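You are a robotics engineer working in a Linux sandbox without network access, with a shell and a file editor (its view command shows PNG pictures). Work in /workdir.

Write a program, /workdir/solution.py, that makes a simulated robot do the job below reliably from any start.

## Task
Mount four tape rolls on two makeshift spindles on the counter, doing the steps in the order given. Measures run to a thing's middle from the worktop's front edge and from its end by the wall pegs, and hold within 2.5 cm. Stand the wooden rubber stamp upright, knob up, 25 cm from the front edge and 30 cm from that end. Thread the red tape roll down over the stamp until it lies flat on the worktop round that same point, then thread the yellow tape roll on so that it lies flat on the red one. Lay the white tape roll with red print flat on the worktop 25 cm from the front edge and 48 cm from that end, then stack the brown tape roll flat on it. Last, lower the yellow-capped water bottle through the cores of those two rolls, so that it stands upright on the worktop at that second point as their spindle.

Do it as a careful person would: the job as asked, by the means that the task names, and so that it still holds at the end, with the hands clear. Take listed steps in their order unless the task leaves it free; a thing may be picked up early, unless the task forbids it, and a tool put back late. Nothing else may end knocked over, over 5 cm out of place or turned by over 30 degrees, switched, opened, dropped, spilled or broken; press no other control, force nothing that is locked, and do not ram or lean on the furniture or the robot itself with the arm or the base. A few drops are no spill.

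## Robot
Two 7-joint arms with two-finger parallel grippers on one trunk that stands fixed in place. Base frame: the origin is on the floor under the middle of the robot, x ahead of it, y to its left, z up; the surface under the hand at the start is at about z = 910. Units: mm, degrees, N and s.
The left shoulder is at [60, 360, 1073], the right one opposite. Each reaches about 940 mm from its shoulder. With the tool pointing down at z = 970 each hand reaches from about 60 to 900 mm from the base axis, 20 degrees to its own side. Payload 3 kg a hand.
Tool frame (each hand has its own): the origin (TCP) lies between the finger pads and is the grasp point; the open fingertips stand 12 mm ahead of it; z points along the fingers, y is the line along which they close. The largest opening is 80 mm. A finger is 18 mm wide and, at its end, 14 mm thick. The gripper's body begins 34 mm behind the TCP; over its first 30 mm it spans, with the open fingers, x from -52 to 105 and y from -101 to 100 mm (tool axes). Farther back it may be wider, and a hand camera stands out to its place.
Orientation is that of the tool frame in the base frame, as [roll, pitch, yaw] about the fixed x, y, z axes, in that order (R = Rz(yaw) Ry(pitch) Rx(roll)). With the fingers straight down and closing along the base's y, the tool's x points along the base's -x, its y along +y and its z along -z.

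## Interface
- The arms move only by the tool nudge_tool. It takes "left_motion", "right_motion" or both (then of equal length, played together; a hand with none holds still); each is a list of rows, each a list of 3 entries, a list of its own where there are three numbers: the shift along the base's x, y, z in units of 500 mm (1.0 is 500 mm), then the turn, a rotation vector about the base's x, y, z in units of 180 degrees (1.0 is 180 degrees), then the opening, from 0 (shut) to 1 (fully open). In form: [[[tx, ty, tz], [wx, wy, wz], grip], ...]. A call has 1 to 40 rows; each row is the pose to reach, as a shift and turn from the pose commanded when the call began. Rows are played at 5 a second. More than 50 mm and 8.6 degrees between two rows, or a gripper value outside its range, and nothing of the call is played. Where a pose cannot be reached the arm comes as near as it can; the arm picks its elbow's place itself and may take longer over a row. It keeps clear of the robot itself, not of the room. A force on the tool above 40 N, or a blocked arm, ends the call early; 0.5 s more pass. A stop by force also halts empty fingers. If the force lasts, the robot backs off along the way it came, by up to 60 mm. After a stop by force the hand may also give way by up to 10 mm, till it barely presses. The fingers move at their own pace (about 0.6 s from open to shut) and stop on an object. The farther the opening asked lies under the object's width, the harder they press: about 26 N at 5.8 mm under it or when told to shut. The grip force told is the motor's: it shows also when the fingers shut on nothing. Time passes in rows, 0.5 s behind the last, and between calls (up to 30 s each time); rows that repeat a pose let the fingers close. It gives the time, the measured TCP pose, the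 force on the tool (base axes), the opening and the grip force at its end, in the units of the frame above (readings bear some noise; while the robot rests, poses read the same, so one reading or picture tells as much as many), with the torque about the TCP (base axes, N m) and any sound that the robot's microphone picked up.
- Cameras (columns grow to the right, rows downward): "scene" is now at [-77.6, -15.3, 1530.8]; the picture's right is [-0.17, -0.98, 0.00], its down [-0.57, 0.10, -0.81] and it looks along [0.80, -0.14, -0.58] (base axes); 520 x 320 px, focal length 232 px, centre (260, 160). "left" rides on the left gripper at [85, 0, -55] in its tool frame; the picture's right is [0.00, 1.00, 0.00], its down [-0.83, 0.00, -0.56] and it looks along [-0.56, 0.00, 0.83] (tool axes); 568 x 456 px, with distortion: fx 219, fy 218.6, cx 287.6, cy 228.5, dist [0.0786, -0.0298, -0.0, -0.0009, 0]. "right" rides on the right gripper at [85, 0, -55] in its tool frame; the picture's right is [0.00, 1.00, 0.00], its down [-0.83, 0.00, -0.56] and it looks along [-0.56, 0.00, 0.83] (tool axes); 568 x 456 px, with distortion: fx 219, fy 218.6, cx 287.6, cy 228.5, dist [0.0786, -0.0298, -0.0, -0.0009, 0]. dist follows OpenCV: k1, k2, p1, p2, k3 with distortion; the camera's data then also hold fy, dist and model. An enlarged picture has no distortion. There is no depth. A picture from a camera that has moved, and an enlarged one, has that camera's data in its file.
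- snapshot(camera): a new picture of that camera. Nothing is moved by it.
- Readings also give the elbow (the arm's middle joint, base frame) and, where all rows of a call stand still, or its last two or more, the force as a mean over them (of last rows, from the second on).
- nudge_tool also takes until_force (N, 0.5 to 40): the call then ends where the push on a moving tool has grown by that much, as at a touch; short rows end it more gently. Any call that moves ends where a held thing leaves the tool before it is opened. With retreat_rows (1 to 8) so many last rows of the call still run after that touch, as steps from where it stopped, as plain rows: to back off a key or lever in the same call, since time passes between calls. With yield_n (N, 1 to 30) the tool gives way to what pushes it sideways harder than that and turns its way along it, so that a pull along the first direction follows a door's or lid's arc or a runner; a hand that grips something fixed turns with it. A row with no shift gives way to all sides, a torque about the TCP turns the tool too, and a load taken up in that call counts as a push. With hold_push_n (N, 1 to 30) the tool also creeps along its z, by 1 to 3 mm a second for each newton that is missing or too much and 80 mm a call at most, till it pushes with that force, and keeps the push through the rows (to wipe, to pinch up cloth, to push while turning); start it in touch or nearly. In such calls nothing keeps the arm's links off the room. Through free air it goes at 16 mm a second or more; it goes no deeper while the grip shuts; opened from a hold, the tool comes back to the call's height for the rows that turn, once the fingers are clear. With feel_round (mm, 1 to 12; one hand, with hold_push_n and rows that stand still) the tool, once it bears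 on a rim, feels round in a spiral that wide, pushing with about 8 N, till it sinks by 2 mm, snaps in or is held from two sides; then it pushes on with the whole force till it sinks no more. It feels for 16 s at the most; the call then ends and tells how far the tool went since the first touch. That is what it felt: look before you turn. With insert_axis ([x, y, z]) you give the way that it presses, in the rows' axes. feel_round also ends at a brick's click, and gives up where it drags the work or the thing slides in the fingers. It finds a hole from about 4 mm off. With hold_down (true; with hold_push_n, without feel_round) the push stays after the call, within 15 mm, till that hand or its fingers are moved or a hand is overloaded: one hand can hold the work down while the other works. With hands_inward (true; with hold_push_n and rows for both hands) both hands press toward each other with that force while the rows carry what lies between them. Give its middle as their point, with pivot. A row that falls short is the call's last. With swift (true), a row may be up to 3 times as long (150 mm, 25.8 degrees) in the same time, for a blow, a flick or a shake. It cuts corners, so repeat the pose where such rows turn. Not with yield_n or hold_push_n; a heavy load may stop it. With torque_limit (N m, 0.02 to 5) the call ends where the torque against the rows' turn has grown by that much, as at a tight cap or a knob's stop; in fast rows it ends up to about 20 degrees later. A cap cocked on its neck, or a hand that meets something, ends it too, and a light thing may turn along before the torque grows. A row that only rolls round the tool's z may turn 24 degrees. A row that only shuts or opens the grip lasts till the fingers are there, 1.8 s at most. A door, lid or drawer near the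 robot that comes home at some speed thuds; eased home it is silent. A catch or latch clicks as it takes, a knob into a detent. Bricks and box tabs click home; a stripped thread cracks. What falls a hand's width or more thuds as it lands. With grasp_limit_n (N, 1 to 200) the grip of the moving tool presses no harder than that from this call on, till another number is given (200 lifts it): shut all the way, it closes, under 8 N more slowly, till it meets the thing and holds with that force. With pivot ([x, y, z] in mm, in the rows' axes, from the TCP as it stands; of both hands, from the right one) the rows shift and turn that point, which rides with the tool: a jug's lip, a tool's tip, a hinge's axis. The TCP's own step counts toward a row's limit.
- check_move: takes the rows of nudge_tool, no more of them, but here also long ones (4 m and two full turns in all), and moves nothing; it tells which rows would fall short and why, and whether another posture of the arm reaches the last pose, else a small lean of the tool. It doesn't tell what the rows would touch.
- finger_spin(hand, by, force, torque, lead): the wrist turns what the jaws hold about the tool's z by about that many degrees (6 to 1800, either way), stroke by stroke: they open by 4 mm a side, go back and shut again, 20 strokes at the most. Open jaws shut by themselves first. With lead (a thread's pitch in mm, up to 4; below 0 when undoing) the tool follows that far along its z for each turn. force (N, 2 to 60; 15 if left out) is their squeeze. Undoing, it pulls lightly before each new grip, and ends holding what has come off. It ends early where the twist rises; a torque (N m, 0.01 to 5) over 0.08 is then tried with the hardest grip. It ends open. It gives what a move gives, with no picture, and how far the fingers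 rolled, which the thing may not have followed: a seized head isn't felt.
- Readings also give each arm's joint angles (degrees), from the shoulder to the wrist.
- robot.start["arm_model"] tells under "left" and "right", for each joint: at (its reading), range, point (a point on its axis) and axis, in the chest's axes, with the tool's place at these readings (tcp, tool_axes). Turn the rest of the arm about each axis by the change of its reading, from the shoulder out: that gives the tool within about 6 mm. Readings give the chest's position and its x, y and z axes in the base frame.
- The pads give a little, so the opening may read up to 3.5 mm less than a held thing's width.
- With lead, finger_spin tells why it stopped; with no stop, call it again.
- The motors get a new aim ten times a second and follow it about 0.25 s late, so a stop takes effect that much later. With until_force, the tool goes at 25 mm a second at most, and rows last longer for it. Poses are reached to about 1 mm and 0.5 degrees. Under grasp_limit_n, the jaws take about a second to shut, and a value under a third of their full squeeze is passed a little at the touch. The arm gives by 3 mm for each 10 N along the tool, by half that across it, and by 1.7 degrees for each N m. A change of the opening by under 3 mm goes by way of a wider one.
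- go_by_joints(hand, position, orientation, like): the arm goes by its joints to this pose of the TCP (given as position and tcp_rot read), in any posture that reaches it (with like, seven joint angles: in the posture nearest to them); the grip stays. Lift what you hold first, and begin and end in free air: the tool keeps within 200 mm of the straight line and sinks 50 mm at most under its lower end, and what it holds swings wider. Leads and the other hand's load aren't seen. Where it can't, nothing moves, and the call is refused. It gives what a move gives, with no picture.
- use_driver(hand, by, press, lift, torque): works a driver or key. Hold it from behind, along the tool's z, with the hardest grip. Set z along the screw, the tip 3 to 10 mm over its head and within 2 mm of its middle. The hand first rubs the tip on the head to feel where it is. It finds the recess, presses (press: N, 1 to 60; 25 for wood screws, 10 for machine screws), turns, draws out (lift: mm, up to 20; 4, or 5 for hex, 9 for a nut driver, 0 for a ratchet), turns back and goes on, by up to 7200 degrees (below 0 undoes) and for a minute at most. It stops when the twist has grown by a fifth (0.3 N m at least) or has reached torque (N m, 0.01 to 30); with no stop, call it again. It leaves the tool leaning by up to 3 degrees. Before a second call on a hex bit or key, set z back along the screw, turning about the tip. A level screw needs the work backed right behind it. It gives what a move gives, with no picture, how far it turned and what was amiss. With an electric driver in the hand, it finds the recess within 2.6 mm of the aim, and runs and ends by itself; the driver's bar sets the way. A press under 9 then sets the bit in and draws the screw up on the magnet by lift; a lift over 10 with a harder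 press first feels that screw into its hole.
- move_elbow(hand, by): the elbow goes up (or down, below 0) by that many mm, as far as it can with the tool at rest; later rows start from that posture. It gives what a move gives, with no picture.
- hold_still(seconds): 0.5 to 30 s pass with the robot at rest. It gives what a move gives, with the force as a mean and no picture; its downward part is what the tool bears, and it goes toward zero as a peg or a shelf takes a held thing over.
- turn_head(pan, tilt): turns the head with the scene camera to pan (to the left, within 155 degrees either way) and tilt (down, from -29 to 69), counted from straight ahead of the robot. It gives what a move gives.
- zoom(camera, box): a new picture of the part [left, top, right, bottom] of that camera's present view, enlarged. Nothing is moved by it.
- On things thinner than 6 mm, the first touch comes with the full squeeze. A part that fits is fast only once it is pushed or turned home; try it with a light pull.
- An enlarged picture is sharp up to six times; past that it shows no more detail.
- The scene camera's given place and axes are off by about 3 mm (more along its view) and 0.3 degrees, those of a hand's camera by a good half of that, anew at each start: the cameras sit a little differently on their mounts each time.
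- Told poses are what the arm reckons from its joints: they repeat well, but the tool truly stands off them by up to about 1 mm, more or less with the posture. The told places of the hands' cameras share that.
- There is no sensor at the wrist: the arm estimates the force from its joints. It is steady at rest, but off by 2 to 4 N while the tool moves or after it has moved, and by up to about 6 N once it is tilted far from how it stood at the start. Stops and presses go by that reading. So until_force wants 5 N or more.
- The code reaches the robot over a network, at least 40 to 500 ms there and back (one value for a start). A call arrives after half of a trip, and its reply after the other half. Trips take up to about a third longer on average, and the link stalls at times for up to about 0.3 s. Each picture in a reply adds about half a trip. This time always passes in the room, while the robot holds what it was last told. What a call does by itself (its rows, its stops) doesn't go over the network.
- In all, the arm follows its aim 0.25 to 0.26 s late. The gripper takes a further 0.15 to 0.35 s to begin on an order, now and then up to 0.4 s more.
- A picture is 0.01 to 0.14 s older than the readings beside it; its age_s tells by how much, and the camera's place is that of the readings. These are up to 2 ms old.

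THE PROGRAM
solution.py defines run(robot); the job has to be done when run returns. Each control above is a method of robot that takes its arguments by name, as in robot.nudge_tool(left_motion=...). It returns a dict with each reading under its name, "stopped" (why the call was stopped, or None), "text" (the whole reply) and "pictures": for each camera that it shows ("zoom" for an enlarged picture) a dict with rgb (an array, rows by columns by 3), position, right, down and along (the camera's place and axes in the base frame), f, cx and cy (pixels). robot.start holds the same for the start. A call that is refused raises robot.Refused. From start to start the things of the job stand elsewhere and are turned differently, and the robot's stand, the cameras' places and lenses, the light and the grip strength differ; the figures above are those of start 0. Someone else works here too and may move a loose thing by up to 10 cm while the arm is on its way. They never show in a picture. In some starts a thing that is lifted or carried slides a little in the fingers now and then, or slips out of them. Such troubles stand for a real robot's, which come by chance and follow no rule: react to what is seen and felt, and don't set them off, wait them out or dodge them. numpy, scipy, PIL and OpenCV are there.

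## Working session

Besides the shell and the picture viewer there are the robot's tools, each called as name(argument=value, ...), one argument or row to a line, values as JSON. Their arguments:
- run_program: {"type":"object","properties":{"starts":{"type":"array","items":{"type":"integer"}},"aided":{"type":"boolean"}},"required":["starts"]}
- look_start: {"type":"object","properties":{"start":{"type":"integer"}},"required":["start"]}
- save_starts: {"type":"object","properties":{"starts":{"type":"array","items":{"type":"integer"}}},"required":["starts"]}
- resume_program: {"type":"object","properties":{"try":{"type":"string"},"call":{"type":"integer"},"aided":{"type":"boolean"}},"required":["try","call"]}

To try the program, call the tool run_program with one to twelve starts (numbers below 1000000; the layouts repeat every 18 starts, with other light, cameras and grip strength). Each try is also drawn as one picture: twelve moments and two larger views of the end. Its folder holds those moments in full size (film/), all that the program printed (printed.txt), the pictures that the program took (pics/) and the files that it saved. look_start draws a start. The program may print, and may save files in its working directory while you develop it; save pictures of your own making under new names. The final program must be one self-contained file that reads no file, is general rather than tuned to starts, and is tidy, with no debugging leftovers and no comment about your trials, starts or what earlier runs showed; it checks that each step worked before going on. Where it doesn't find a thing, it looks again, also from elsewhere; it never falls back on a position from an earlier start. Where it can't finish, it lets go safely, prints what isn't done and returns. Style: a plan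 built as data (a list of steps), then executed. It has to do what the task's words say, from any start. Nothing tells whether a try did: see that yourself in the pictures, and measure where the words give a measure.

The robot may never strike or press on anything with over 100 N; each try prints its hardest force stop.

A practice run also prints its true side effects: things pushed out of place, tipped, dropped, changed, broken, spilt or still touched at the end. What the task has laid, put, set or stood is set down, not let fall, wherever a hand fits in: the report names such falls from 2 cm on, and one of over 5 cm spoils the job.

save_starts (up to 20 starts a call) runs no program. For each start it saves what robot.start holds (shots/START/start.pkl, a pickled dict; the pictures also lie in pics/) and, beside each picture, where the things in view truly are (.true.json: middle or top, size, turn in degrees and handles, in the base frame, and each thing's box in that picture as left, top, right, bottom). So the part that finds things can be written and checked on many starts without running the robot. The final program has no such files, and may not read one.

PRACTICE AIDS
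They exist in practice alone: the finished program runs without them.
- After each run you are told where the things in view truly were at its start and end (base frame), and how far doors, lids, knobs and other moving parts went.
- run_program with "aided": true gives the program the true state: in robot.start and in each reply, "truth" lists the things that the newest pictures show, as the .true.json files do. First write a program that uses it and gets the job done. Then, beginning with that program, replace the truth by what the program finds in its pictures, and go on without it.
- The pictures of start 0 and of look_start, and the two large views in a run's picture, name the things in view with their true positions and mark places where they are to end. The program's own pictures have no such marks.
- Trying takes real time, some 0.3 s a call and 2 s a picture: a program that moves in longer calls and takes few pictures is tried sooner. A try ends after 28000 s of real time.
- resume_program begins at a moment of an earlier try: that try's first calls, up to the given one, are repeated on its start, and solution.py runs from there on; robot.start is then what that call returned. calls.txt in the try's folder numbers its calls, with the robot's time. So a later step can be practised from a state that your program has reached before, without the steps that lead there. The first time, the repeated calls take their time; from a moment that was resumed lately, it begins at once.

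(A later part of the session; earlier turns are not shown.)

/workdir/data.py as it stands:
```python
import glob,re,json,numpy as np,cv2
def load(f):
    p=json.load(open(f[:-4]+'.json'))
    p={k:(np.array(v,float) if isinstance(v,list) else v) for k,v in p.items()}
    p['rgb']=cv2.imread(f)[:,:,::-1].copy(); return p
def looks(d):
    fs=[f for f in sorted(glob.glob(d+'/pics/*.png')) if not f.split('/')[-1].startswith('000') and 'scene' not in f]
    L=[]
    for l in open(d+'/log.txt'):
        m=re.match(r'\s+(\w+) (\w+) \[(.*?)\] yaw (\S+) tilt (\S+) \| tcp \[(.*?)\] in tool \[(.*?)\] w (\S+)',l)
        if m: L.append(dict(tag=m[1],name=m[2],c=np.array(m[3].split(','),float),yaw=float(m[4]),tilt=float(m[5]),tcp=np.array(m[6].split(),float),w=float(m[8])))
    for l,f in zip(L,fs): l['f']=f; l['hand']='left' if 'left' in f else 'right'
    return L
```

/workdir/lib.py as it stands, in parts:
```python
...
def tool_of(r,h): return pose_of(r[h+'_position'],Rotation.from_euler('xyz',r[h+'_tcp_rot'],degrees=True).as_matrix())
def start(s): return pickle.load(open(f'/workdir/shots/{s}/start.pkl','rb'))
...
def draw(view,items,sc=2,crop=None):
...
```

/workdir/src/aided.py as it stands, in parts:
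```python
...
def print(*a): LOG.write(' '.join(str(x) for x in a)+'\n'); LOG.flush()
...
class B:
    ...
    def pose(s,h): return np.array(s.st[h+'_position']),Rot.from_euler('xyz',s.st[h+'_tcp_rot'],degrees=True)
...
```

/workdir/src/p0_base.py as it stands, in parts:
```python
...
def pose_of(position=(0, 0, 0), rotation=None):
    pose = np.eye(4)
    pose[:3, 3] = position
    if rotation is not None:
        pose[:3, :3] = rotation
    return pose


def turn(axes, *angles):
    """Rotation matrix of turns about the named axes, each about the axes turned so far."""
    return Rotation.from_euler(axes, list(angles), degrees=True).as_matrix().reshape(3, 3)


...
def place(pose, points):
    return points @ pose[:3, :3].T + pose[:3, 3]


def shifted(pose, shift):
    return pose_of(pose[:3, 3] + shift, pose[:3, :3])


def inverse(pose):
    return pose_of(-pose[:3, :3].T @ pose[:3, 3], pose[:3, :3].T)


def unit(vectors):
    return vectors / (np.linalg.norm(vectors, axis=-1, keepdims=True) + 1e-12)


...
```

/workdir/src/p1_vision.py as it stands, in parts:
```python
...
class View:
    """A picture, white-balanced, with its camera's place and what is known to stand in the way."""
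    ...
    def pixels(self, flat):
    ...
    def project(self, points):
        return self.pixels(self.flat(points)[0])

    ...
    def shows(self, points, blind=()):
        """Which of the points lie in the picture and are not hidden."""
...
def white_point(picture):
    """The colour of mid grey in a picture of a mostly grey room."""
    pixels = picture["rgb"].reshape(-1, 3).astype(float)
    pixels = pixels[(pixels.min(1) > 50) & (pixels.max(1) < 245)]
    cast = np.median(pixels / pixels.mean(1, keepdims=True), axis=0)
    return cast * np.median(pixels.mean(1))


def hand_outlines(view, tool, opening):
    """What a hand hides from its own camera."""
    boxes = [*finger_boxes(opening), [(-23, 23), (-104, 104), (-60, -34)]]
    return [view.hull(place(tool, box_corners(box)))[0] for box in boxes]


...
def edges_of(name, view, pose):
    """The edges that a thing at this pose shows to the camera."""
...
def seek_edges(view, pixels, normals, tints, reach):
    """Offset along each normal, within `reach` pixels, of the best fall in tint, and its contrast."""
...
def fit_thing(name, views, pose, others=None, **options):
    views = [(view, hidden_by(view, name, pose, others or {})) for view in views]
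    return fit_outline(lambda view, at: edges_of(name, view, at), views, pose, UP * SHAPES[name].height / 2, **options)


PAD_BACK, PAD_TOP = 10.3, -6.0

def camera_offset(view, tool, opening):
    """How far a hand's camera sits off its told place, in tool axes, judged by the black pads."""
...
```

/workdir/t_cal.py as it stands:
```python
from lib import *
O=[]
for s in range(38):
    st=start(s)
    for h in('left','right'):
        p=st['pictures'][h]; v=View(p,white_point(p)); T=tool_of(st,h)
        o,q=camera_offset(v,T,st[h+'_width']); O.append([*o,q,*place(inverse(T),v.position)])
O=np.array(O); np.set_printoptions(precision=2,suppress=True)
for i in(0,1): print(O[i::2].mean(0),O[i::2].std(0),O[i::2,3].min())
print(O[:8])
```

View /workdir/start0/pics/000_scene.png

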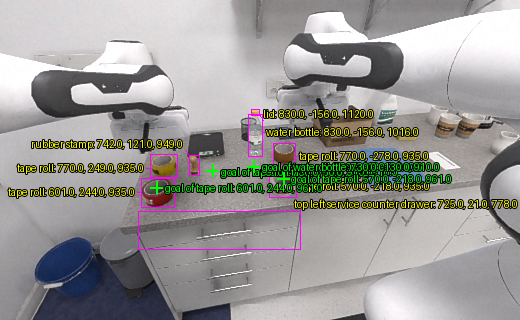

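View /workdir/shots/0/pics/000_left.png

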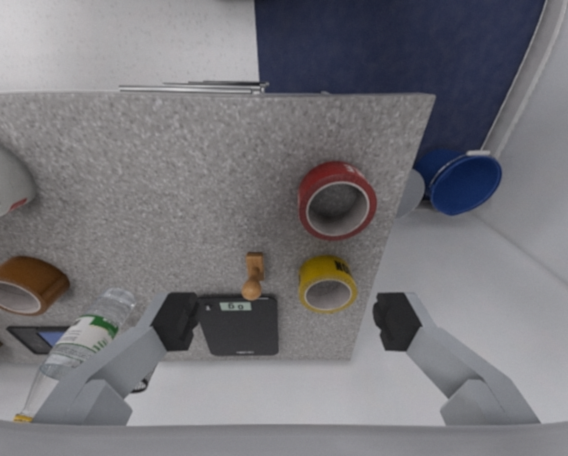

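```bash
cd /workdir && ls runs && cat runs/007_start0/log.txt | cut -c1-170 | head -40; cat runs/007_start0/pics/010*.json; python3 - <<'E'
import pickle
s=pickle.load(open('shots/0/start.pkl','rb'))
print(s.keys()); print(s['arm_model']); print({k:(v if k!='rgb' else v.shape) for k,v in s['pictures']['left'].items()})
E
```

```text
002_start1
003_start0
004_start0
005_start0
006_start0
007_start0
007_start1
007_start2
007_start3
007_start4
007_start5
008_start10
008_start11
008_start12
008_start13
008_start6
008_start7
008_start8
008_start9
009_start11
009_start9
   plan left (-40, 10) reach 103 q7 -21 clear 29
   above stamp [742.0, 121.0, 949.0] yaw -180.0 tilt 0 | tcp [ 736.5  125.8 1004.6] in tool [ 2.6  0.1 56. ] w 60.2 F [-0.3, 0.9, 2.1] t 4.4
   down stamp [742.0, 121.0, 949.0] yaw -180.0 tilt 0 | tcp [741.7 121.3 959.4] in tool [ 1.4 -0.  10.3] w 60.2 F [-0.1, 2.0, 1.2] t 7.3
   shut stamp [742.0, 122.0, 949.0] yaw -180.0 tilt 0 | tcp [741.7 121.3 959.7] in tool [ 2.1  0.8 10.5] w 27.8 F [0.2, 2.2, 0.7] t 10.9
   lifted stamp [743.0, 121.0, 969.0] yaw -180.0 tilt 0 | tcp [742.6 120.8 979.8] in tool [ 1.7  0.4 10.7] w 27.8 F [-0.3, 1.5, -1.0] t 12.3
   plan left (-40, 10) reach 79 q7 -16 clear 58
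   high stamp [722.0, 121.0, 1019.0] yaw -179.0 tilt 1 | tcp [ 721.6  121.5 1030.2] in tool [ 1.3 -0.1 11.1] w 28.2 F [-0.4, 2.5, -0.9] t 14.0
   over stamp [731.0, 50.0, 1019.0] yaw -180.0 tilt 1 | tcp [ 730.    49.4 1029.9] in tool [ 1.5  1.1 10.8] w 28.2 F [-0.1, 1.6, -0.9] t 15.8
   pre stamp [730.0, 50.0, 1019.0] yaw -179.0 tilt 1 | tcp [ 728.8   50.1 1030. ] in tool [ 1.   0.7 11. ] w 28.2 F [-0.3, 0.5, -0.9] t 17.2
   low stamp [730.0, 49.0, 957.0] yaw -180.0 tilt 1 | tcp [729.6  48.9 967.8] in tool [ 1.7  0.4 10.7] w 28.2 F [-0.2, 1.3, 0.5] t 20.9
     STOP stopped in row 6 (left hand): the force on the tool changed by as much as w [] err [-0.5 -0.7  8.1] F [-0.2, 1.2, 0.3]
   set stamp [729.0, 49.0, 949.0] yaw -179.0 tilt 0 | tcp [728.5  48.7 960. ] in tool [ 1.7  0.6 10.9] w 27.8 F [-0.2, 1.2, 0.3] t 23.1
   open stamp [729.0, 50.0, 949.0] yaw -179.0 tilt 0 | tcp [728.9  49.5 960. ] in tool [ 2.2  0.5 10.8] w 59.8 F [-0.5, 1.2, -0.2] t 26.0
   off stamp [729.0, 50.0, 949.0] yaw -179.0 tilt 0 | tcp [ 722.1   54.5 1009.3] in tool [ 2.1  0.9 60.8] w 59.8 F [-0.4, 1.5, -0.2] t 27.6
   plan left (-30, -1) reach 215 q7 -22 clear 59
   above red [601.0, 244.0, 935.0] yaw -55.0 tilt 0 | tcp [622.4 282.  992.9] in tool [ -0.6 -44.   57.6] w 33.9 F [0.1, 2.1, 0.3] t 39.9
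   down red [601.0, 244.0, 935.0] yaw -55.0 tilt 0 | tcp [622.8 281.4 958.1] in tool [  0.2 -43.2  23.2] w 33.9 F [0.2, 1.9, 0.6] t 42.5
   shut red [601.0, 245.0, 935.0] yaw -54.0 tilt 0 | tcp [622.8 281.4 958.3] in tool [  0.7 -42.4  23.4] w 13.8 F [0.0, 1.8, 0.4] t 45.3
   lifted red [601.0, 245.0, 954.0] yaw -54.0 tilt 0 | tcp [622.4 281.7 977.7] in tool [  0.2 -42.5  23.7] w 13.8 F [-0.8, 2.6, -1.6] t 46.7
   plan left (-40, -1) reach 25 q7 -18 clear 43
   high red [577.0, 245.0, 1030.0] yaw -54.0 tilt 0 | tcp [ 598.3  282.2 1052.9] in tool [ -0.2 -42.9  22.9] w 13.8 F [0.2, 1.6, -1.5] t 48.5
   over red [719.0, 51.0, 1030.0] yaw -64.0 tilt 0 | tcp [ 746.7   83.4 1052.5] in tool [  0.6 -42.5  22.7] w 13.8 F [-1.3, 2.0, -0.3] t 51.6
   pre red [730.0, 50.0, 1025.0] yaw -65.0 tilt 0 | tcp [ 757.4   82.5 1048.2] in tool [ -0.1 -42.6  23.1] w 13.8 F [-0.5, 2.3, -1.5] t 53.0
   low red [729.0, 50.0, 944.0] yaw -64.0 tilt 0 | tcp [756.7  82.3 967. ] in tool [  0.5 -42.5  23.2] w 13.8 F [0.0, 2.5, -1.7] t 57.5
     STOP stopped in row 7 (left hand): the force on the tool changed by as much as w [] err [0.5 0.  8.5] F [-0.5, 1.5, -0.3]
   set red [732.0, 52.0, 935.0] yaw -64.0 tilt 0 | tcp [759.1  84.7 958. ] in tool [ -0.2 -42.5  23. ] w 13.8 F [-0.5, 1.5, -0.3] t 60.9
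      stamp [729.0, 50.0, 949.0] 0
   open red [730.0, 52.0, 935.0] yaw -63.0 tilt 0 | tcp [759.6  86.5 958. ] in tool [  0.6 -45.5  23. ] w 19.8 F [-0.4, 0.7, -0.9] t 63.8
      stamp [728.0, 48.0, 949.0] 0
   off red [731.0, 52.0, 935.0] yaw -63.0 tilt 0 | tcp [ 760.4   86.4 1007.8] in tool [  0.4 -45.2  72.8] w 19.8 F [-0.2, 0.8, 0.2] t 65.8
      stamp [729.0, 48.0, 949.0] 0
   plan left (-30, -1) reach 54 q7 -24 clear 88
   above yellow [770.0, 249.0, 935.0] yaw -61.0 tilt 0 | tcp [792.1 285.9 993.5] in tool [  0.9 -43.4  58.2] w 33.9 F [0.1, 1.6, 0.5] t 72.3
   down yellow [770.0, 249.0, 935.0] yaw -61.0 tilt 0 | tcp [792. 287. 946.] in tool [ -0.1 -43.9  11. ] w 33.9 F [0.1, 2.0, 0.1] t 75.3
   shut yellow [771.0, 250.0, 935.0] yaw -61.0 tilt 0 | tcp [791.9 287.  946.1] in tool [ -0.5 -42.5  11.1] w 12.8 F [0.0, 1.5, -0.4] t 78.2
   lifted yellow [771.0, 250.0, 955.0] yaw -61.0 tilt 0 | tcp [792.  287.3 966. ] in tool [ -0.6 -42.8  10.9] w 12.8 F [0.6, 2.2, -2.2] t 79.6
   plan left (-40, -1) reach 27 q7 -19 clear 158
   high yellow [746.0, 249.0, 1030.0] yaw -61.0 tilt 0 | tcp [ 766.8  286.2 1040.5] in tool [ -0.7 -42.6  10.7] w 12.8 F [-0.4, 1.6, -2.2] t 81.5
   over yellow [722.0, 53.0, 1030.0] yaw -70.0 tilt 0 | tcp [ 749.3   85.6 1040.5] in tool [  0.1 -42.5  10.6] w 12.8 F [-0.6, 1.1, -2.2] t 84.0
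   pre yellow [731.0, 52.0, 1025.0] yaw -71.0 tilt 0 | tcp [ 758.    84.5 1035.8] in tool [ -0.3 -42.3  10.5] w 12.8 F [-1.1, 1.6, -0.6] t 85.5
dict_keys(['stopped', 'text', 'time', 'left_position', 'left_tcp_rot', 'left_wrist_force', 'left_torque', 'left_width', 'left_gripper_force', 'left_joint angles', 'left_elbow', 'right_position', 'right_tcp_rot', 'right_wrist_force', 'right_torque', 'right_width', 'right_gripper_force', 'right_joint angles', 'right_elbow', 'chest position', 'chest axes', 'head pan, tilt', 'pictures', 'arm_model'])
{'left': {'at': [15.21, -8.42, 5.13, 115.31, 0.76, 73.09, 19.99], 'range': [[-164.0, 164.0], [-99.0, 99.0], [-164.0, 164.0], [6.0, 174.0], [-164.0, 164.0], [-33.0, 179.0], [-209.0, 119.0]], 'point': [[60.0, 360.0, 0.0], [60.0, 360.0, 0.0], [15.4, 372.1, 312.6], [91.9, 343.7, 324.6], [459.2, 208.4, 291.7], [459.2, 208.4, 291.7], [541.8, 178.3, 184.7]], 'axis': [[0.0, 0.0, -1.0], [0.2623, 0.965, 0.0], [0.1412, -0.0384, -0.9892], [0.3466, 0.9379, 0.0131], [-0.8987, 0.328, 0.2912], [0.343, 0.9394, 0.0004], [0.0002, -0.0005, 1.0]], 'slides': [False, False, False, False, False, False, False], 'tcp': [541.8, 178.4, 84.7], 'tool_axes': [[-1.0, 0.0012, 0.0002], [0.0012, 1.0, 0.0005], [-0.0002, 0.0005, -1.0]]}, 'right': {'at': [4.94, -20.15, 5.9, 119.39, 2.08, 80.67, 10.16], 'range': [[-164.0, 164.0], [-99.0, 99.0], [-164.0, 164.0], [6.0, 174.0], [-164.0, 164.0], [-33.0, 179.0], [-209.0, 119.0]], 'point': [[60.0, -360.0, 0.0], [60.0, -360.0, 0.0], [-48.4, -369.4, 296.7], [27.6, -354.3, 324.9], [413.2, -282.2, 344.0], [413.2, -282.2, 344.0], [499.8, -266.7, 237.0]], 'axis': [[0.0, 0.0, 1.0], [-0.0861, 0.9963, 0.0], [-0.3431, -0.0296, 0.9388], [-0.1818, 0.9827, -0.0354], [0.9713, 0.1739, -0.1622], [-0.1762, 0.9844, 0.0003], [-0.0002, 0.0003, -1.0]],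 'slides': [False, False, False, False, False, False, False], 'tcp': [499.8, -266.7, 137.0], 'tool_axes': [[-1.0, 0.0003, 0.0002], [0.0003, 1.0, 0.0003], [-0.0002, 0.0003, -1.0]]}}
{'position': array([ 456.3,  179.1, 1213.1]), 'right': array([0.0016, 1.    , 0.0016]), 'down': array([ 0.8267, -0.0022,  0.5626]), 'along': array([ 5.626e-01,  4.000e-04, -8.268e-01]), 'f': 219.0, 'cx': 287.6, 'cy': 228.5, 'fy': 218.6, 'dist': array([ 0.0786, -0.0298, -0.    , -0.0009,  0.    ]), 'model': 'radial', 'age_s': 0.119, 'rgb': (456, 568, 3)}cat: 'runs/007_start0/pics/010*.json': No such file or directory
```

```bash
cd /workdir && ls runs/007_start0/pics | head -12; ls runs/007_start0; cat runs/007_start0/pics/$(ls runs/007_start0/pics | grep json | grep -v true | sed -n 6p); echo; cat > t_fit.py <<'E'
from lib import *
import data,sys,time
np.set_printoptions(precision=2,suppress=True,linewidth=200)
H={'stamp':39,'bottle':106.5}
def tool_from_cam(p,tcp):
    A=unit(np.array([p['right'],p['down'],p['along']]))
    a=np.radians(34.2)
    C=np.array([[0,1,0],[-np.cos(a),0,-np.sin(a)],[-np.sin(a),0,np.cos(a)]])
    R=A.T@C; u,_,vt=np.linalg.svd(R); return pose_of(tcp,u@vt)
rows=[]
for d in sorted(glob.glob('runs/00[78]_start*')):
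    s=int(d.split('start')[1]); st=start(s); cal={}
    for h in('left','right'):
        p=st['pictures'][h]; wp=white_point(p); T=tool_of(st,h); cal[h]=(wp,camera_offset(View(p,wp),T,st[h+'_width'])[0])
    for l in data.looks(d):
        if l['tag'] not in('above','lifted','over','off') or l['tilt']>3: continue
        p=data.load(l['f']); wp,off=cal[l['hand']]; T=tool_from_cam(p,l['tcp'])
        n=l['name']; true=pose_of(l['c']-UP*H.get(n,25),turn('Z',l['yaw']))
        r=dict(l,s=s,off=off,T=T)
        for key,sh in(('raw',np.zeros(3)),('cal',T[:3,:3]@off)):
            v=View(p,wp,sh); v.blind=hand_outlines(v,T,l['w'])
            t=time.time(); f=fit_thing(n,[v],shifted(true,[2,-2,0])); r['t']=time.time()-t
            r[key]=T[:3,:3].T@(f.pose[:3,3]-true[:3,3]); r[key+'q']=(f.support,f.seen)
        rows.append(r)
pickle.dump(rows,open('fitrows.pkl','wb'))
for n in SHAPES:
  for tag in('above','lifted','over','off'):
    R=[r for r in rows if r['name']==n and r['tag']==tag]
    if not R: continue
    a=np.array([r['raw'] for r in R]); b=np.array([r['cal'] for r in R]); q=np.array([r['calq'] for r in R])
    print(f'{n:7}{tag:7}',len(R),'raw',a.mean(0)[:2],a.std(0)[:2],'cal',b.mean(0)[:2],b.std(0)[:2],'q',q.mean(0),q.min(0),'%.3f'%np.mean([r['t'] for r in R]))
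E
python3 t_fit.py
```

```text
000_left.json
000_left.png
000_right.json
000_right.png
000_scene.json
000_scene.png
003_left.json
003_left.png
006_left.json
006_left.png
009_left.json
009_left.png
calls.txt
film
film.png
log.txt
pics
printed.txt
solution.py
{"position": [669.7, 181.6, 999.5], "right": [0.6402, 0.7682, -0.002], "down": [0.5513, -0.4577, 0.6975], "along": [0.5349, -0.4477, -0.7166], "f": 219.0, "cx": 287.6, "cy": 228.5, "fy": 218.6, "dist": [0.0786, -0.0298, -0.0, -0.0009, 0], "model": "radial", "age_s": 0.088}
red    above   13 raw [-0.65 -0.67] [1.62 1.27] cal [ 0.74 -0.3 ] [0.58 0.63] q [0.92 0.88] [0.8  0.87] 0.013
red    lifted  13 raw [-0.91 -0.99] [1.88 1.36] cal [ 0.39 -0.66] [0.77 1.36] q [0.78 0.72] [0.49 0.7 ] 0.013
red    over    13 raw [-1.11 -1.18] [1.94 1.71] cal [ 0.23 -0.88] [1.06 1.48] q [0.81 0.72] [0.51 0.7 ] 0.013
red    off     11 raw [-0.56 -0.84] [1.37 1.28] cal [ 0.96 -0.35] [0.71 0.91] q [0.92 0.91] [0.83 0.89] 0.014
yellow above   13 raw [-0.48 -0.48] [1.54 1.58] cal [ 0.89 -0.45] [0.57 1.  ] q [0.95 0.88] [0.86 0.87] 0.013
yellow lifted  13 raw [-0.67 -0.26] [1.59 2.44] cal [ 0.7  -0.64] [0.49 1.66] q [0.73 0.62] [0.53 0.59] 0.013
yellow over    13 raw [-0.65 -0.23] [1.28 2.  ] cal [ 0.8  -0.35] [0.91 1.05] q [0.7  0.63] [0.41 0.61] 0.013
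yellow off     12 raw [-0.6  -0.28] [1.26 1.6 ] cal [ 1.07 -0.2 ] [0.76 0.93] q [0.96 0.88] [0.87 0.87] 0.014
brown  above   13 raw [-0.24 -0.34] [1.08 1.39] cal [0.92 0.22] [0.35 0.7 ] q [0.96 0.88] [0.86 0.87] 0.013
brown  lifted  13 raw [-0.93  0.03] [1.2  1.08] cal [0.29 0.84] [0.45 1.17] q [0.71 0.62] [0.51 0.59] 0.013
brown  over    13 raw [-0.56  0.28] [1.13 1.43] cal [0.34 0.74] [0.5  1.42] q [0.63 0.63] [0.38 0.58] 0.012
brown  off     13 raw [-0.31 -0.26] [0.97 1.23] cal [0.79 0.33] [0.45 0.59] q [0.92 0.88] [0.77 0.87] 0.013
white  above   13 raw [-0.61  0.02] [1.13 1.05] cal [0.7  0.12] [0.29 0.58] q [0.73 0.88] [0.55 0.88] 0.012
white  lifted  13 raw [-0.76  0.12] [1.07 1.1 ] cal [ 0.28 -0.01] [0.44 1.22] q [0.58 0.62] [0.36 0.58] 0.011
white  over    13 raw [-0.74  0.17] [1.11 1.06] cal [0.38 0.33] [0.5  1.09] q [0.56 0.63] [0.38 0.6 ] 0.011
white  off     13 raw [-0.63 -0.03] [0.96 0.91] cal [0.67 0.13] [0.39 0.6 ] q [0.78 0.88] [0.54 0.88] 0.011
stamp  above   14 raw [-0.64 -0.4 ] [1.32 0.98] cal [ 0. -0.] [0.73 0.74] q [0.81 1.  ] [0.71 1.  ] 0.012
stamp  lifted  14 raw [-0.92 -0.12] [1.09 0.91] cal [-0.14  0.18] [0.8  0.85] q [0.77 0.78] [0.61 0.74] 0.012
stamp  over    11 raw [-0.53 -0.03] [1.22 1.15] cal [0.38 0.26] [0.61 0.69] q [0.75 0.77] [0.66 0.73] 0.012
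stamp  off     11 raw [-0.92 -0.17] [1.36 1.26] cal [-0.06  0.04] [0.65 0.47] q [0.81 1.  ] [0.71 1.  ] 0.012
bottle above   13 raw [-3.74 -0.19] [1.2  1.08] cal [-1.56 -0.11] [0.31 0.69] q [0.5  0.75] [0.41 0.75] 0.010
bottle lifted  13 raw [-3.36 -0.13] [1.22 0.95] cal [-1.18 -0.31] [0.48 0.68] q [0.44 0.52] [0.35 0.5 ] 0.009
bottle over    13 raw [-3.27 -0.08] [1.29 1.1 ] cal [-1.06 -0.15] [0.21 0.85] q [0.43 0.52] [0.32 0.5 ] 0.010
bottle off     13 raw [-3.8   0.17] [1.09 0.98] cal [-1.61  0.04] [0.43 0.51] q [0.5  0.75] [0.41 0.75] 0.010
```

```bash
cd /workdir && cat > t_show.py <<'E'
from lib import *
import data,sys
rows=pickle.load(open('fitrows.pkl','rb'))
H={'stamp':39,'bottle':106.5}
ims=[]
sel=[a.split(':') for a in sys.argv[1:]]
for s,n,tag in sel:
    r=[r for r in rows if r['s']==int(s) and r['name']==n and r['tag']==tag][0]
    st=start(int(s)); wp=white_point(st['pictures'][r['hand']]); T=r['T']
    v=View(data.load(r['f']),wp,T[:3,:3]@r['off']); v.blind=hand_outlines(v,T,r['w'])
    true=pose_of(r['c']-UP*H.get(n,25),turn('Z',r['yaw']))
    f=fit_thing(n,[v],true)
    ims.append(draw(v,[(n,f.pose)],2,(520,520)))
while len(ims)%3: ims.append(ims[0]*0)
cv2.imwrite('pics/o.png',np.vstack([np.hstack(ims[i:i+3]) for i in range(0,len(ims),3)]))
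E
python3 t_show.py 1:bottle:above 1:bottle:over 1:stamp:above 1:red:over 1:white:above 1:brown:over
```

```text
(no output)
```

View /workdir/pics/o.png

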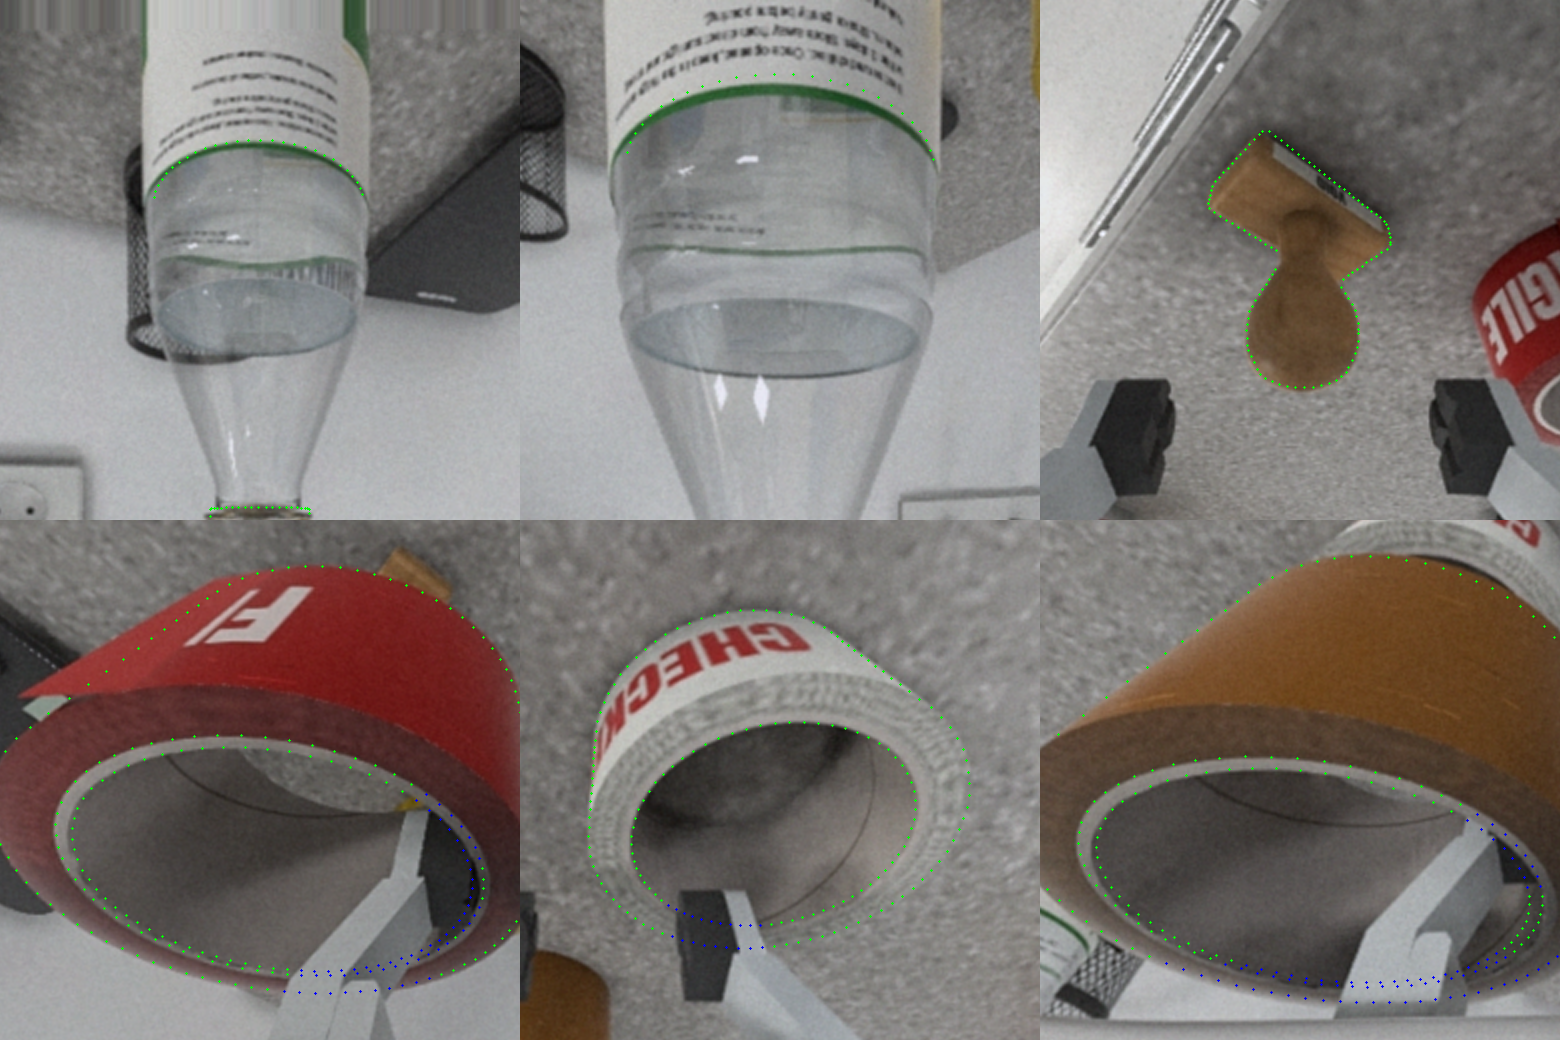

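```bash
cd /workdir && cat > t_tune.py <<'E'
from lib import *
import data,sys
np.set_printoptions(precision=2,suppress=True,linewidth=200)
rows=pickle.load(open('fitrows.pkl','rb'))
H={'stamp':39,'bottle':106.5}
wps={}
def view(r,sh=None):
    k=(r['s'],r['hand'])
    if k not in wps: wps[k]=white_point(start(r['s'])['pictures'][r['hand']])
    T=r['T']; v=View(data.load(r['f']),wps[k],T[:3,:3]@(r['off'] if sh is None else sh)); v.blind=hand_outlines(v,T,r['w']); return v
def true(r): return pose_of(r['c']-UP*H.get(r['name'],25),turn('Z',r['yaw']))
if __name__=='__main__':
  for h in('left','right'):
    print(h,'told cam in tool',np.mean([place(inverse(r['T']),data.load(r['f'])['position']) for r in rows if r['hand']==h],0),np.std([place(inverse(r['T']),data.load(r['f'])['position']) for r in rows if r['hand']==h],0))
  for n in SHAPES:
    for tag in('above','off','lifted'):
      E=[];Q=[];A=[]
      for r in rows:
        if r['name']==n and r['tag']==tag:
            f=fit_thing(n,[view(r)],true(r),slack=(30,30,30,.05,.05,20) if tag!='lifted' else LOOSE)
            m=UP*H.get(n,25)
            E.append(r['T'][:3,:3].T@(place(f.pose,m)-place(true(r),m))); Q.append(f.support); A.append(r['T'][:3,:3].T@np.degrees(f.pose[:3,2]-UP))
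      print(n,tag,np.mean(E,0),np.std(E,0),'%.2f'%np.mean(Q),np.mean(A,0),np.std(A,0))
E
python3 t_tune.py
```

```text
left told cam in tool [ 85.19  -0.   -55.8 ] [0.56 0.61 0.31]
right told cam in tool [ 85.38   0.02 -54.03] [0.53 0.37 0.44]
red above [ 1.16 -0.24 -1.86] [0.57 0.56 0.38] 0.96 [ 0.04 -0.   -0.  ] [0.01 0.02 0.  ]
red off [ 1.36 -0.34 -1.74] [0.67 0.69 0.37] 0.95 [ 0.03 -0.    0.  ] [0.01 0.01 0.  ]
red lifted [ 0.91 -0.33 -1.94] [0.55 0.57 0.48] 0.90 [ 0.34 -0.06  0.  ] [0.12 0.18 0.  ]
yellow above [ 1.24 -0.34 -1.64] [0.58 0.84 0.27] 0.97 [0.03 0.01 0.  ] [0.01 0.02 0.  ]
yellow off [ 1.4  -0.1  -1.76] [0.72 0.71 0.29] 0.97 [ 0.02 -0.   -0.  ] [0.01 0.01 0.  ]
yellow lifted [ 1.33 -0.29 -2.16] [0.64 0.73 0.54] 0.86 [0.51 0.04 0.  ] [0.44 0.42 0.01]
brown above [ 1.32  0.07 -1.75] [0.34 0.53 0.46] 0.99 [ 0.03 -0.01  0.  ] [0.01 0.02 0.  ]
brown off [ 1.22  0.1  -1.81] [0.42 0.44 0.45] 0.96 [ 0.03 -0.02  0.  ] [0.01 0.02 0.  ]
brown lifted [ 0.91  0.19 -2.23] [0.3  0.58 0.55] 0.87 [0.29 0.12 0.  ] [0.23 0.13 0.  ]
white above [ 1.19  0.16 -1.9 ] [0.25 0.43 0.37] 0.86 [ 0.02 -0.   -0.  ] [0.01 0.01 0.  ]
white off [ 1.12  0.09 -1.8 ] [0.33 0.42 0.46] 0.89 [ 0.02 -0.   -0.  ] [0.01 0.01 0.  ]
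white lifted [ 1.12  0.15 -2.39] [0.4  0.57 0.54] 0.90 [0.4  0.06 0.  ] [0.13 0.51 0.  ]
stamp above [ 0.4  -0.04 -0.73] [0.6  0.7  0.53] 0.81 [-0.01 -0.01  0.  ] [0.   0.01 0.  ]
stamp off [ 0.13  0.02 -0.28] [0.71 0.48 0.71] 0.81 [-0.01 -0.01  0.  ] [0.   0.01 0.  ]
stamp lifted [-0.35  0.41  1.1 ] [0.66 1.54 1.63] 0.84 [ 1.08  0.63 -0.11] [2.62 0.72 0.41]
bottle above [-1.89 -0.04 -1.81] [0.41 0.5  1.86] 0.72 [-0.  0.  0.] [0. 0. 0.]
bottle off [-2.05  0.04 -2.53] [0.51 0.46 2.1 ] 0.71 [-0.  0.  0.] [0. 0. 0.]
bottle lifted [-1.03 -0.16 -4.63] [0.6  0.56 0.59] 0.80 [-1.39  0.25  2.08] [0.15 0.27 0.23]
```

```bash
cd /workdir && sed -i 's/PAD_BACK, PAD_TOP = 10.3, -6.0/PAD_BACK, PAD_TOP = 9.0, -6.0/' src/p1_vision.py && python3 t_cal.py | head -2 && python3 t_fit.py | grep -E "above|over" && python3 t_tune.py && cat > t_res.py <<'E'
from t_tune import *
n=sys.argv[1]; R=[]
for r in rows:
    if r['name']==n and r['tag'] in('above','off','lifted','over'):
        v=view(r); T=true(r); e=edges_of(n,v,T); P=place(T,e[:,:3]); ok=v.shows(P); e=e[ok]; P=P[ok]
        flat,dep=v.flat(P); px=v.pixels(flat); tg=v.pixels(flat+1e-3*e[:,3:5]@[[0,-1],[1,0]])-px; nm=unit(tg@[[0,1],[-1,0]])
        sc=np.linalg.norm(np.stack([((v.project(P+a*.1)-px)*nm).sum(1)*10 for a in np.eye(3)],1),axis=1)
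        o,c=seek_edges(v,px,nm,e[:,5:],np.maximum(4*sc,2))
        R+=[(*p,a/s,b,r['tag'] in('above','off')) for p,a,b,s in zip(e[:,:3],o,c,sc)]
R=np.array(R)
for far in(1,0):
  for z in np.unique((R[:,2]/3).round()):
    m=((R[:,2]/3).round()==z)&(R[:,5]==far)
    if m.sum()>20: print(far,'z %.1f r %.1f n %d miss %.2f iqr %.2f contrast %.2f'%(R[m,2].mean(),np.hypot(R[m,0],R[m,1]).mean(),m.sum(),np.median(R[m,3]),np.subtract(*np.percentile(R[m,3],[75,25])),np.median(R[m,4])))
E
python3 t_res.py stamp; python3 t_res.py bottle
```

```text
[ -0.25   0.23  -0.35   1.    85.02  -0.03 -55.73] [1.17 1.23 1.41 0.   0.58 0.56 0.22] 1.0
[ -0.61   0.2   -1.86   1.    85.07   0.   -53.87] [1.55 1.05 1.66 0.   0.4  0.34 0.24] 1.0
red    above   13 raw [-0.65 -0.67] [1.62 1.27] cal [-1.  -0.3] [0.6  0.55] q [0.96 0.88] [0.94 0.87] 0.012
red    over    13 raw [-1.11 -1.18] [1.94 1.71] cal [-1.3  -0.51] [0.89 0.69] q [0.93 0.71] [0.79 0.7 ] 0.011
yellow above   13 raw [-0.48 -0.48] [1.54 1.58] cal [-0.85 -0.37] [0.58 0.88] q [0.97 0.88] [0.93 0.87] 0.012
yellow over    13 raw [-0.65 -0.23] [1.28 2.  ] cal [-0.83 -0.24] [0.82 0.84] q [0.83 0.64] [0.73 0.6 ] 0.011
brown  above   13 raw [-0.24 -0.34] [1.08 1.39] cal [-0.85  0.11] [0.33 0.61] q [0.99 0.88] [0.97 0.87] 0.012
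brown  over    13 raw [-0.56  0.28] [1.13 1.43] cal [-1.06  0.61] [0.42 0.61] q [0.8  0.64] [0.69 0.58] 0.011
white  above   13 raw [-0.61  0.02] [1.13 1.05] cal [-0.94  0.16] [0.25 0.42] q [0.85 0.88] [0.73 0.88] 0.010
white  over    13 raw [-0.74  0.17] [1.11 1.06] cal [-1.1   0.28] [0.47 0.61] q [0.82 0.63] [0.64 0.59] 0.009
stamp  above   14 raw [-0.64 -0.4 ] [1.32 0.98] cal [-1.42 -0.05] [0.83 0.74] q [0.8 1. ] [0.7 1. ] 0.011
stamp  over    11 raw [-0.53 -0.03] [1.22 1.15] cal [-1.08  0.26] [0.64 0.69] q [0.75 0.77] [0.57 0.74] 0.011
bottle above   13 raw [-3.74 -0.19] [1.2  1.08] cal [-3.49 -0.19] [0.34 0.79] q [0.43 0.75] [0.32 0.75] 0.009
bottle over    13 raw [-3.27 -0.08] [1.29 1.1 ] cal [-2.99 -0.4 ] [0.26 0.81] q [0.4  0.52] [0.35 0.5 ] 0.008
left told cam in tool [ 85.19  -0.   -55.8 ] [0.56 0.61 0.31]
right told cam in tool [ 85.38   0.02 -54.03] [0.53 0.37 0.44]
red above [-0.86 -0.25 -0.53] [0.59 0.55 0.36] 0.96 [ 0.04 -0.   -0.  ] [0.01 0.02 0.  ]
red off [-0.63 -0.36 -0.43] [0.68 0.68 0.37] 0.95 [ 0.03 -0.    0.  ] [0.01 0.01 0.  ]
red lifted [-1.09 -0.34 -0.63] [0.58 0.57 0.48] 0.90 [ 0.34 -0.06  0.  ] [0.12 0.18 0.  ]
yellow above [-0.77 -0.34 -0.31] [0.6  0.85 0.26] 0.97 [0.03 0.01 0.  ] [0.01 0.01 0.  ]
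yellow off [-0.6  -0.11 -0.44] [0.72 0.71 0.27] 0.97 [ 0.02  0.   -0.  ] [0.01 0.01 0.  ]
yellow lifted [-0.69 -0.37 -0.91] [0.62 0.82 0.62] 0.85 [0.57 0.19 0.01] [0.51 0.7  0.02]
brown above [-0.73  0.07 -0.38] [0.29 0.56 0.46] 0.99 [ 0.04 -0.01  0.  ] [0.01 0.02 0.  ]
brown off [-0.79  0.08 -0.48] [0.34 0.42 0.52] 0.95 [ 0.03 -0.01  0.  ] [0.01 0.02 0.  ]
brown lifted [-1.1   0.19 -0.9 ] [0.31 0.57 0.55] 0.87 [0.28 0.13 0.  ] [0.23 0.13 0.  ]
white above [-0.81  0.16 -0.57] [0.24 0.42 0.38] 0.86 [ 0.02 -0.   -0.  ] [0.01 0.01 0.  ]
white off [-0.9   0.09 -0.47] [0.31 0.41 0.47] 0.89 [ 0.02 -0.   -0.  ] [0.01 0.01 0.  ]
white lifted [-0.89  0.16 -1.07] [0.4  0.58 0.55] 0.90 [0.39 0.05 0.  ] [0.14 0.54 0.  ]
stamp above [-1.61 -0.05  0.58] [0.6  0.7  0.54] 0.81 [-0.01 -0.01  0.  ] [0.   0.01 0.  ]
stamp off [-1.88  0.01  1.04] [0.71 0.48 0.71] 0.81 [-0.01 -0.01  0.  ] [0.   0.01 0.  ]
stamp lifted [-2.31  0.58  1.89] [0.64 1.1  1.34] 0.83 [ 0.35  0.69 -0.  ] [2.33 0.77 0.4 ]
bottle above [-3.91 -0.   -0.47] [0.41 0.47 1.84] 0.71 [-0.  0.  0.] [0. 0. 0.]
bottle off [-4.04  0.05 -0.89] [0.46 0.48 2.11] 0.70 [-0.  0.  0.] [0. 0. 0.]
bottle lifted [-3.05 -0.16 -3.23] [0.58 0.54 0.56] 0.79 [-1.35  0.24  2.02] [0.16 0.27 0.24]
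1 z 3.7 r 23.7 n 359 miss -1.50 iqr 1.08 contrast 0.15
1 z 5.6 r 28.0 n 626 miss -1.26 iqr 1.13 contrast 0.17
1 z 9.4 r 33.9 n 51 miss -1.15 iqr 0.82 contrast 0.19
1 z 11.9 r 33.9 n 50 miss -1.07 iqr 0.72 contrast 0.21
1 z 15.0 r 33.7 n 90 miss -1.13 iqr 0.86 contrast 0.21
1 z 16.8 r 25.9 n 559 miss -0.25 iqr 0.76 contrast 0.23
1 z 41.9 r 9.8 n 36 miss -0.76 iqr 0.70 contrast 0.21
1 z 45.0 r 11.0 n 33 miss -0.77 iqr 0.68 contrast 0.19
1 z 48.1 r 12.1 n 40 miss -0.67 iqr 0.66 contrast 0.19
1 z 50.8 r 13.2 n 55 miss -0.66 iqr 0.81 contrast 0.19
1 z 54.0 r 14.4 n 82 miss -0.63 iqr 0.80 contrast 0.20
1 z 57.1 r 15.5 n 116 miss -0.64 iqr 0.86 contrast 0.19
1 z 60.4 r 15.7 n 100 miss -0.28 iqr 0.83 contrast 0.17
1 z 62.3 r 15.6 n 50 miss -0.23 iqr 0.88 contrast 0.18
1 z 66.0 r 15.0 n 196 miss 0.09 iqr 1.02 contrast 0.17
1 z 69.6 r 13.4 n 50 miss 0.53 iqr 0.85 contrast 0.16
1 z 71.5 r 12.5 n 354 miss 0.42 iqr 0.73 contrast 0.16
0 z 3.8 r 24.3 n 734 miss -1.06 iqr 0.89 contrast 0.19
0 z 5.8 r 31.7 n 252 miss -1.05 iqr 1.12 contrast 0.17
0 z 9.4 r 33.9 n 50 miss -0.92 iqr 1.08 contrast 0.20
0 z 11.9 r 33.9 n 50 miss -1.03 iqr 1.05 contrast 0.21
0 z 15.0 r 33.7 n 89 miss -1.14 iqr 1.15 contrast 0.21
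0 z 16.8 r 26.1 n 545 miss -0.14 iqr 1.03 contrast 0.18
0 z 27.5 r 7.9 n 26 miss -0.52 iqr 0.92 contrast 0.13
0 z 30.2 r 7.6 n 26 miss -0.49 iqr 1.43 contrast 0.15
0 z 37.0 r 8.0 n 23 miss -0.33 iqr 1.14 contrast 0.16
0 z 39.1 r 8.7 n 50 miss -0.95 iqr 1.12 contrast 0.15
0 z 41.8 r 9.8 n 65 miss -0.98 iqr 1.23 contrast 0.15
0 z 44.7 r 10.9 n 53 miss -0.51 iqr 1.40 contrast 0.19
0 z 63.0 r 15.6 n 27 miss -0.19 iqr 1.19 contrast 0.09
0 z 65.9 r 15.1 n 75 miss -0.30 iqr 1.50 contrast 0.08
0 z 69.1 r 13.7 n 75 miss 0.09 iqr 1.40 contrast 0.07
0 z 71.9 r 11.8 n 159 miss 0.01 iqr 1.59 contrast 0.05
0 z 74.0 r 7.7 n 23 miss 0.78 iqr 0.94 contrast 0.05
1 z 105.0 r 32.2 n 716 miss -3.02 iqr 1.85 contrast 0.10
1 z 195.1 r 15.6 n 579 miss -0.40 iqr 2.55 contrast 0.04
1 z 198.2 r 15.6 n 52 miss 0.10 iqr 0.96 contrast 0.07
1 z 201.2 r 15.6 n 71 miss -0.04 iqr 0.61 contrast 0.20
1 z 204.2 r 15.6 n 52 miss -0.13 iqr 0.64 contrast 0.11
1 z 206.7 r 15.6 n 52 miss 0.03 iqr 0.62 contrast 0.21
1 z 210.0 r 15.6 n 85 miss -0.07 iqr 0.59 contrast 0.29
1 z 213.6 r 15.6 n 96 miss -0.09 iqr 0.65 contrast 0.25
1 z 215.3 r 14.5 n 429 miss 2.09 iqr 0.86 contrast 0.33
0 z 105.0 r 32.2 n 652 miss -2.97 iqr 1.19 contrast 0.15
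0 z 195.0 r 15.6 n 347 miss -2.48 iqr 2.22 contrast 0.03
0 z 214.0 r 15.6 n 126 miss 0.51 iqr 1.38 contrast 0.11
0 z 215.3 r 14.5 n 308 miss 1.75 iqr 1.23 contrast 0.13
```

```bash
cd /workdir && cat > t_pad.py <<'E'
import lib
from lib import *
S=[(start(s),h) for s in range(14) for h in('left','right')]
def m(b,t):
    lib.PAD_BACK,lib.PAD_TOP=b,t
    return np.mean([camera_offset(View(st['pictures'][h],white_point(st['pictures'][h])),tool_of(st,h),st[h+'_width'])[0] for st,h in S],0)
a=m(9,-6); J=np.array([m(9.5,-6)-a,m(9,-6.5)-a]).T*2*[1,-1]; print(a,J)
print(np.array([9,-6])+np.linalg.solve(J[[0,2]],[.8,.5]))
E
python3 t_pad.py; grep -h -A8 '"lid"\|"water bottle"\|rubber stamp' shots/0/pics/000_scene.true.json | head -5; python3 -c "
import json
for t in json.load(open('shots/0/pics/000_scene.true.json'))['things']:
    if t['name'] in('lid','water bottle','rubber stamp'): print(t)"
```

```text
[-0.09926844  0.07945098 -1.15015676] [[ 1.54306441e+00 -2.50858817e-02]
 [ 2.85690472e-03  9.05971621e-04]
 [-1.01766801e+00  9.99828308e-01]]
[ 9.5354389  -4.95492153]
{"time_s": 0.0, "things": [{"name": "rubber stamp", "centre": [742.0, 121.0, 949.0], "size": [62.0, 32.0, 78.0], "yaw": -180.0, "tilt": 0, "foot_top_z": [910.0, 988.0], "handles": [[742.0, 121.0, 971.0]], "box": [189, 155, 199, 175]}, {"name": "service counter worktop", "top": [788.0, -750.0, 910.0], "size": [2192.0, 596.0], "yaw": -90.0}, {"name": "tape roll", "centre": [601.0, 244.0, 935.0], "size": [101.0, 101.0, 50.0], "yaw": -55.0, "tilt": 0, "foot_top_z": [910.0, 960.0], "box": [141, 178, 174, 207]}, {"name": "tape roll", "centre": [770.0, 249.0, 935.0], "size": [101.0, 101.0, 50.0], "yaw": -61.0, "tilt": 0, "foot_top_z": [910.0, 960.0], "box": [150, 154, 177, 177]}, {"name": "tape roll", "centre": [570.0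, -218.0, 935.0], "size": [101.0, 101.0, 50.0], "yaw": 180.0, "tilt": 0, "foot_top_z": [910.0, 960.0], "box": [269, 170, 296, 197]}, {"name": "tape roll", "centre": [770.0, -278.0, 935.0], "size": [101.0, 101.0, 50.0], "yaw": 51.0, "tilt": 0, "foot_top_z": [910.0, 960.0], "box": [273, 143, 295, 164]}, {"name": "water bottle", "centre": [830.0, -156.0, 1016.0], "size": [64.0, 64.0, 213.0], "yaw": -180.0, "tilt": 0, "foot_top_z": [910.0, 1123.0], "box": [248, 114, 262, 156]}, {"name": "lid", "centre": [830.0, -156.0, 1120.0], "size": [32.0, 32.0, 13.0], "yaw": -180.0, "tilt": 0, "foot_top_z": [1113.0, 1126.0], "box": [251, 109, 259, 115]}, {"name": "kitchen scale tare button", "centre": [842.0, 19.0, 929.0], "handles": [[842.0, 19.0, 931.0]], "moves": "slides", "axis": [0.0, 0.0, -1.0], "now": -0.0, "shut_open": [0.0, 2.0]}, {"name": "top left service counter drawer", "centre": [725.0, 21.0, 778.0], "handles": [[480.0, 21.0, 796.0]], "moves": "slides", "axis": [-1.0, 0.0, 0.0], "now": 0.0, "shut_open": [0.0, 475.0], "box": [138, 211, 300, 249]}]}
{'name': 'rubber stamp', 'centre': [742.0, 121.0, 949.0], 'size': [62.0, 32.0, 78.0], 'yaw': -180.0, 'tilt': 0, 'foot_top_z': [910.0, 988.0], 'handles': [[742.0, 121.0, 971.0]], 'box': [189, 155, 199, 175]}
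{'name': 'water bottle', 'centre': [830.0, -156.0, 1016.0], 'size': [64.0, 64.0, 213.0], 'yaw': -180.0, 'tilt': 0, 'foot_top_z': [910.0, 1123.0], 'box': [248, 114, 262, 156]}
{'name': 'lid', 'centre': [830.0, -156.0, 1120.0], 'size': [32.0, 32.0, 13.0], 'yaw': -180.0, 'tilt': 0, 'foot_top_z': [1113.0, 1126.0], 'box': [251, 109, 259, 115]}
```

```bash
cd /workdir && sed -i 's/PAD_BACK, PAD_TOP = 9.0, -6.0/PAD_BACK, PAD_TOP = 9.55, -5.0/' src/p1_vision.py && python3 t_fit.py >/dev/null && python3 t_tune.py | grep above; cat > t_s2.py <<'E'
from t_tune import *
ims=[]
for s,tag in((1,'above'),(4,'above'),(1,'over'),(5,'off')):
    r=[r for r in rows if r['s']==s and r['name']=='bottle' and r['tag']==tag][0]
    v=view(r); im=draw(v,[('bottle',true(r))],3); c=v.project(place(true(r),UP*200))*3
    ims.append(cv2.getRectSubPix(im,(600,420),tuple(map(float,c))))
cv2.imwrite('pics/o.png',np.vstack([np.hstack(ims[:2]),np.hstack(ims[2:])]))
E
python3 t_s2.py
```

```text
red above [-0.01 -0.25 -0.1 ] [0.58 0.55 0.36] 0.96 [ 0.03 -0.   -0.  ] [0.01 0.02 0.  ]
yellow above [ 0.07 -0.33  0.12] [0.61 0.85 0.27] 0.97 [0.03 0.01 0.  ] [0.01 0.02 0.  ]
brown above [0.12 0.07 0.04] [0.32 0.53 0.5 ] 0.99 [ 0.04 -0.01  0.  ] [0.01 0.02 0.  ]
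white above [ 0.01  0.16 -0.13] [0.25 0.42 0.37] 0.86 [ 0.02 -0.   -0.  ] [0.01 0.01 0.  ]
stamp above [-0.77 -0.04  1.03] [0.6  0.7  0.54] 0.81 [-0.01 -0.01  0.  ] [0.   0.01 0.  ]
bottle above [-3.04 -0.02  0.27] [0.41 0.5  1.68] 0.72 [-0.  0.  0.] [0. 0. 0.]
```

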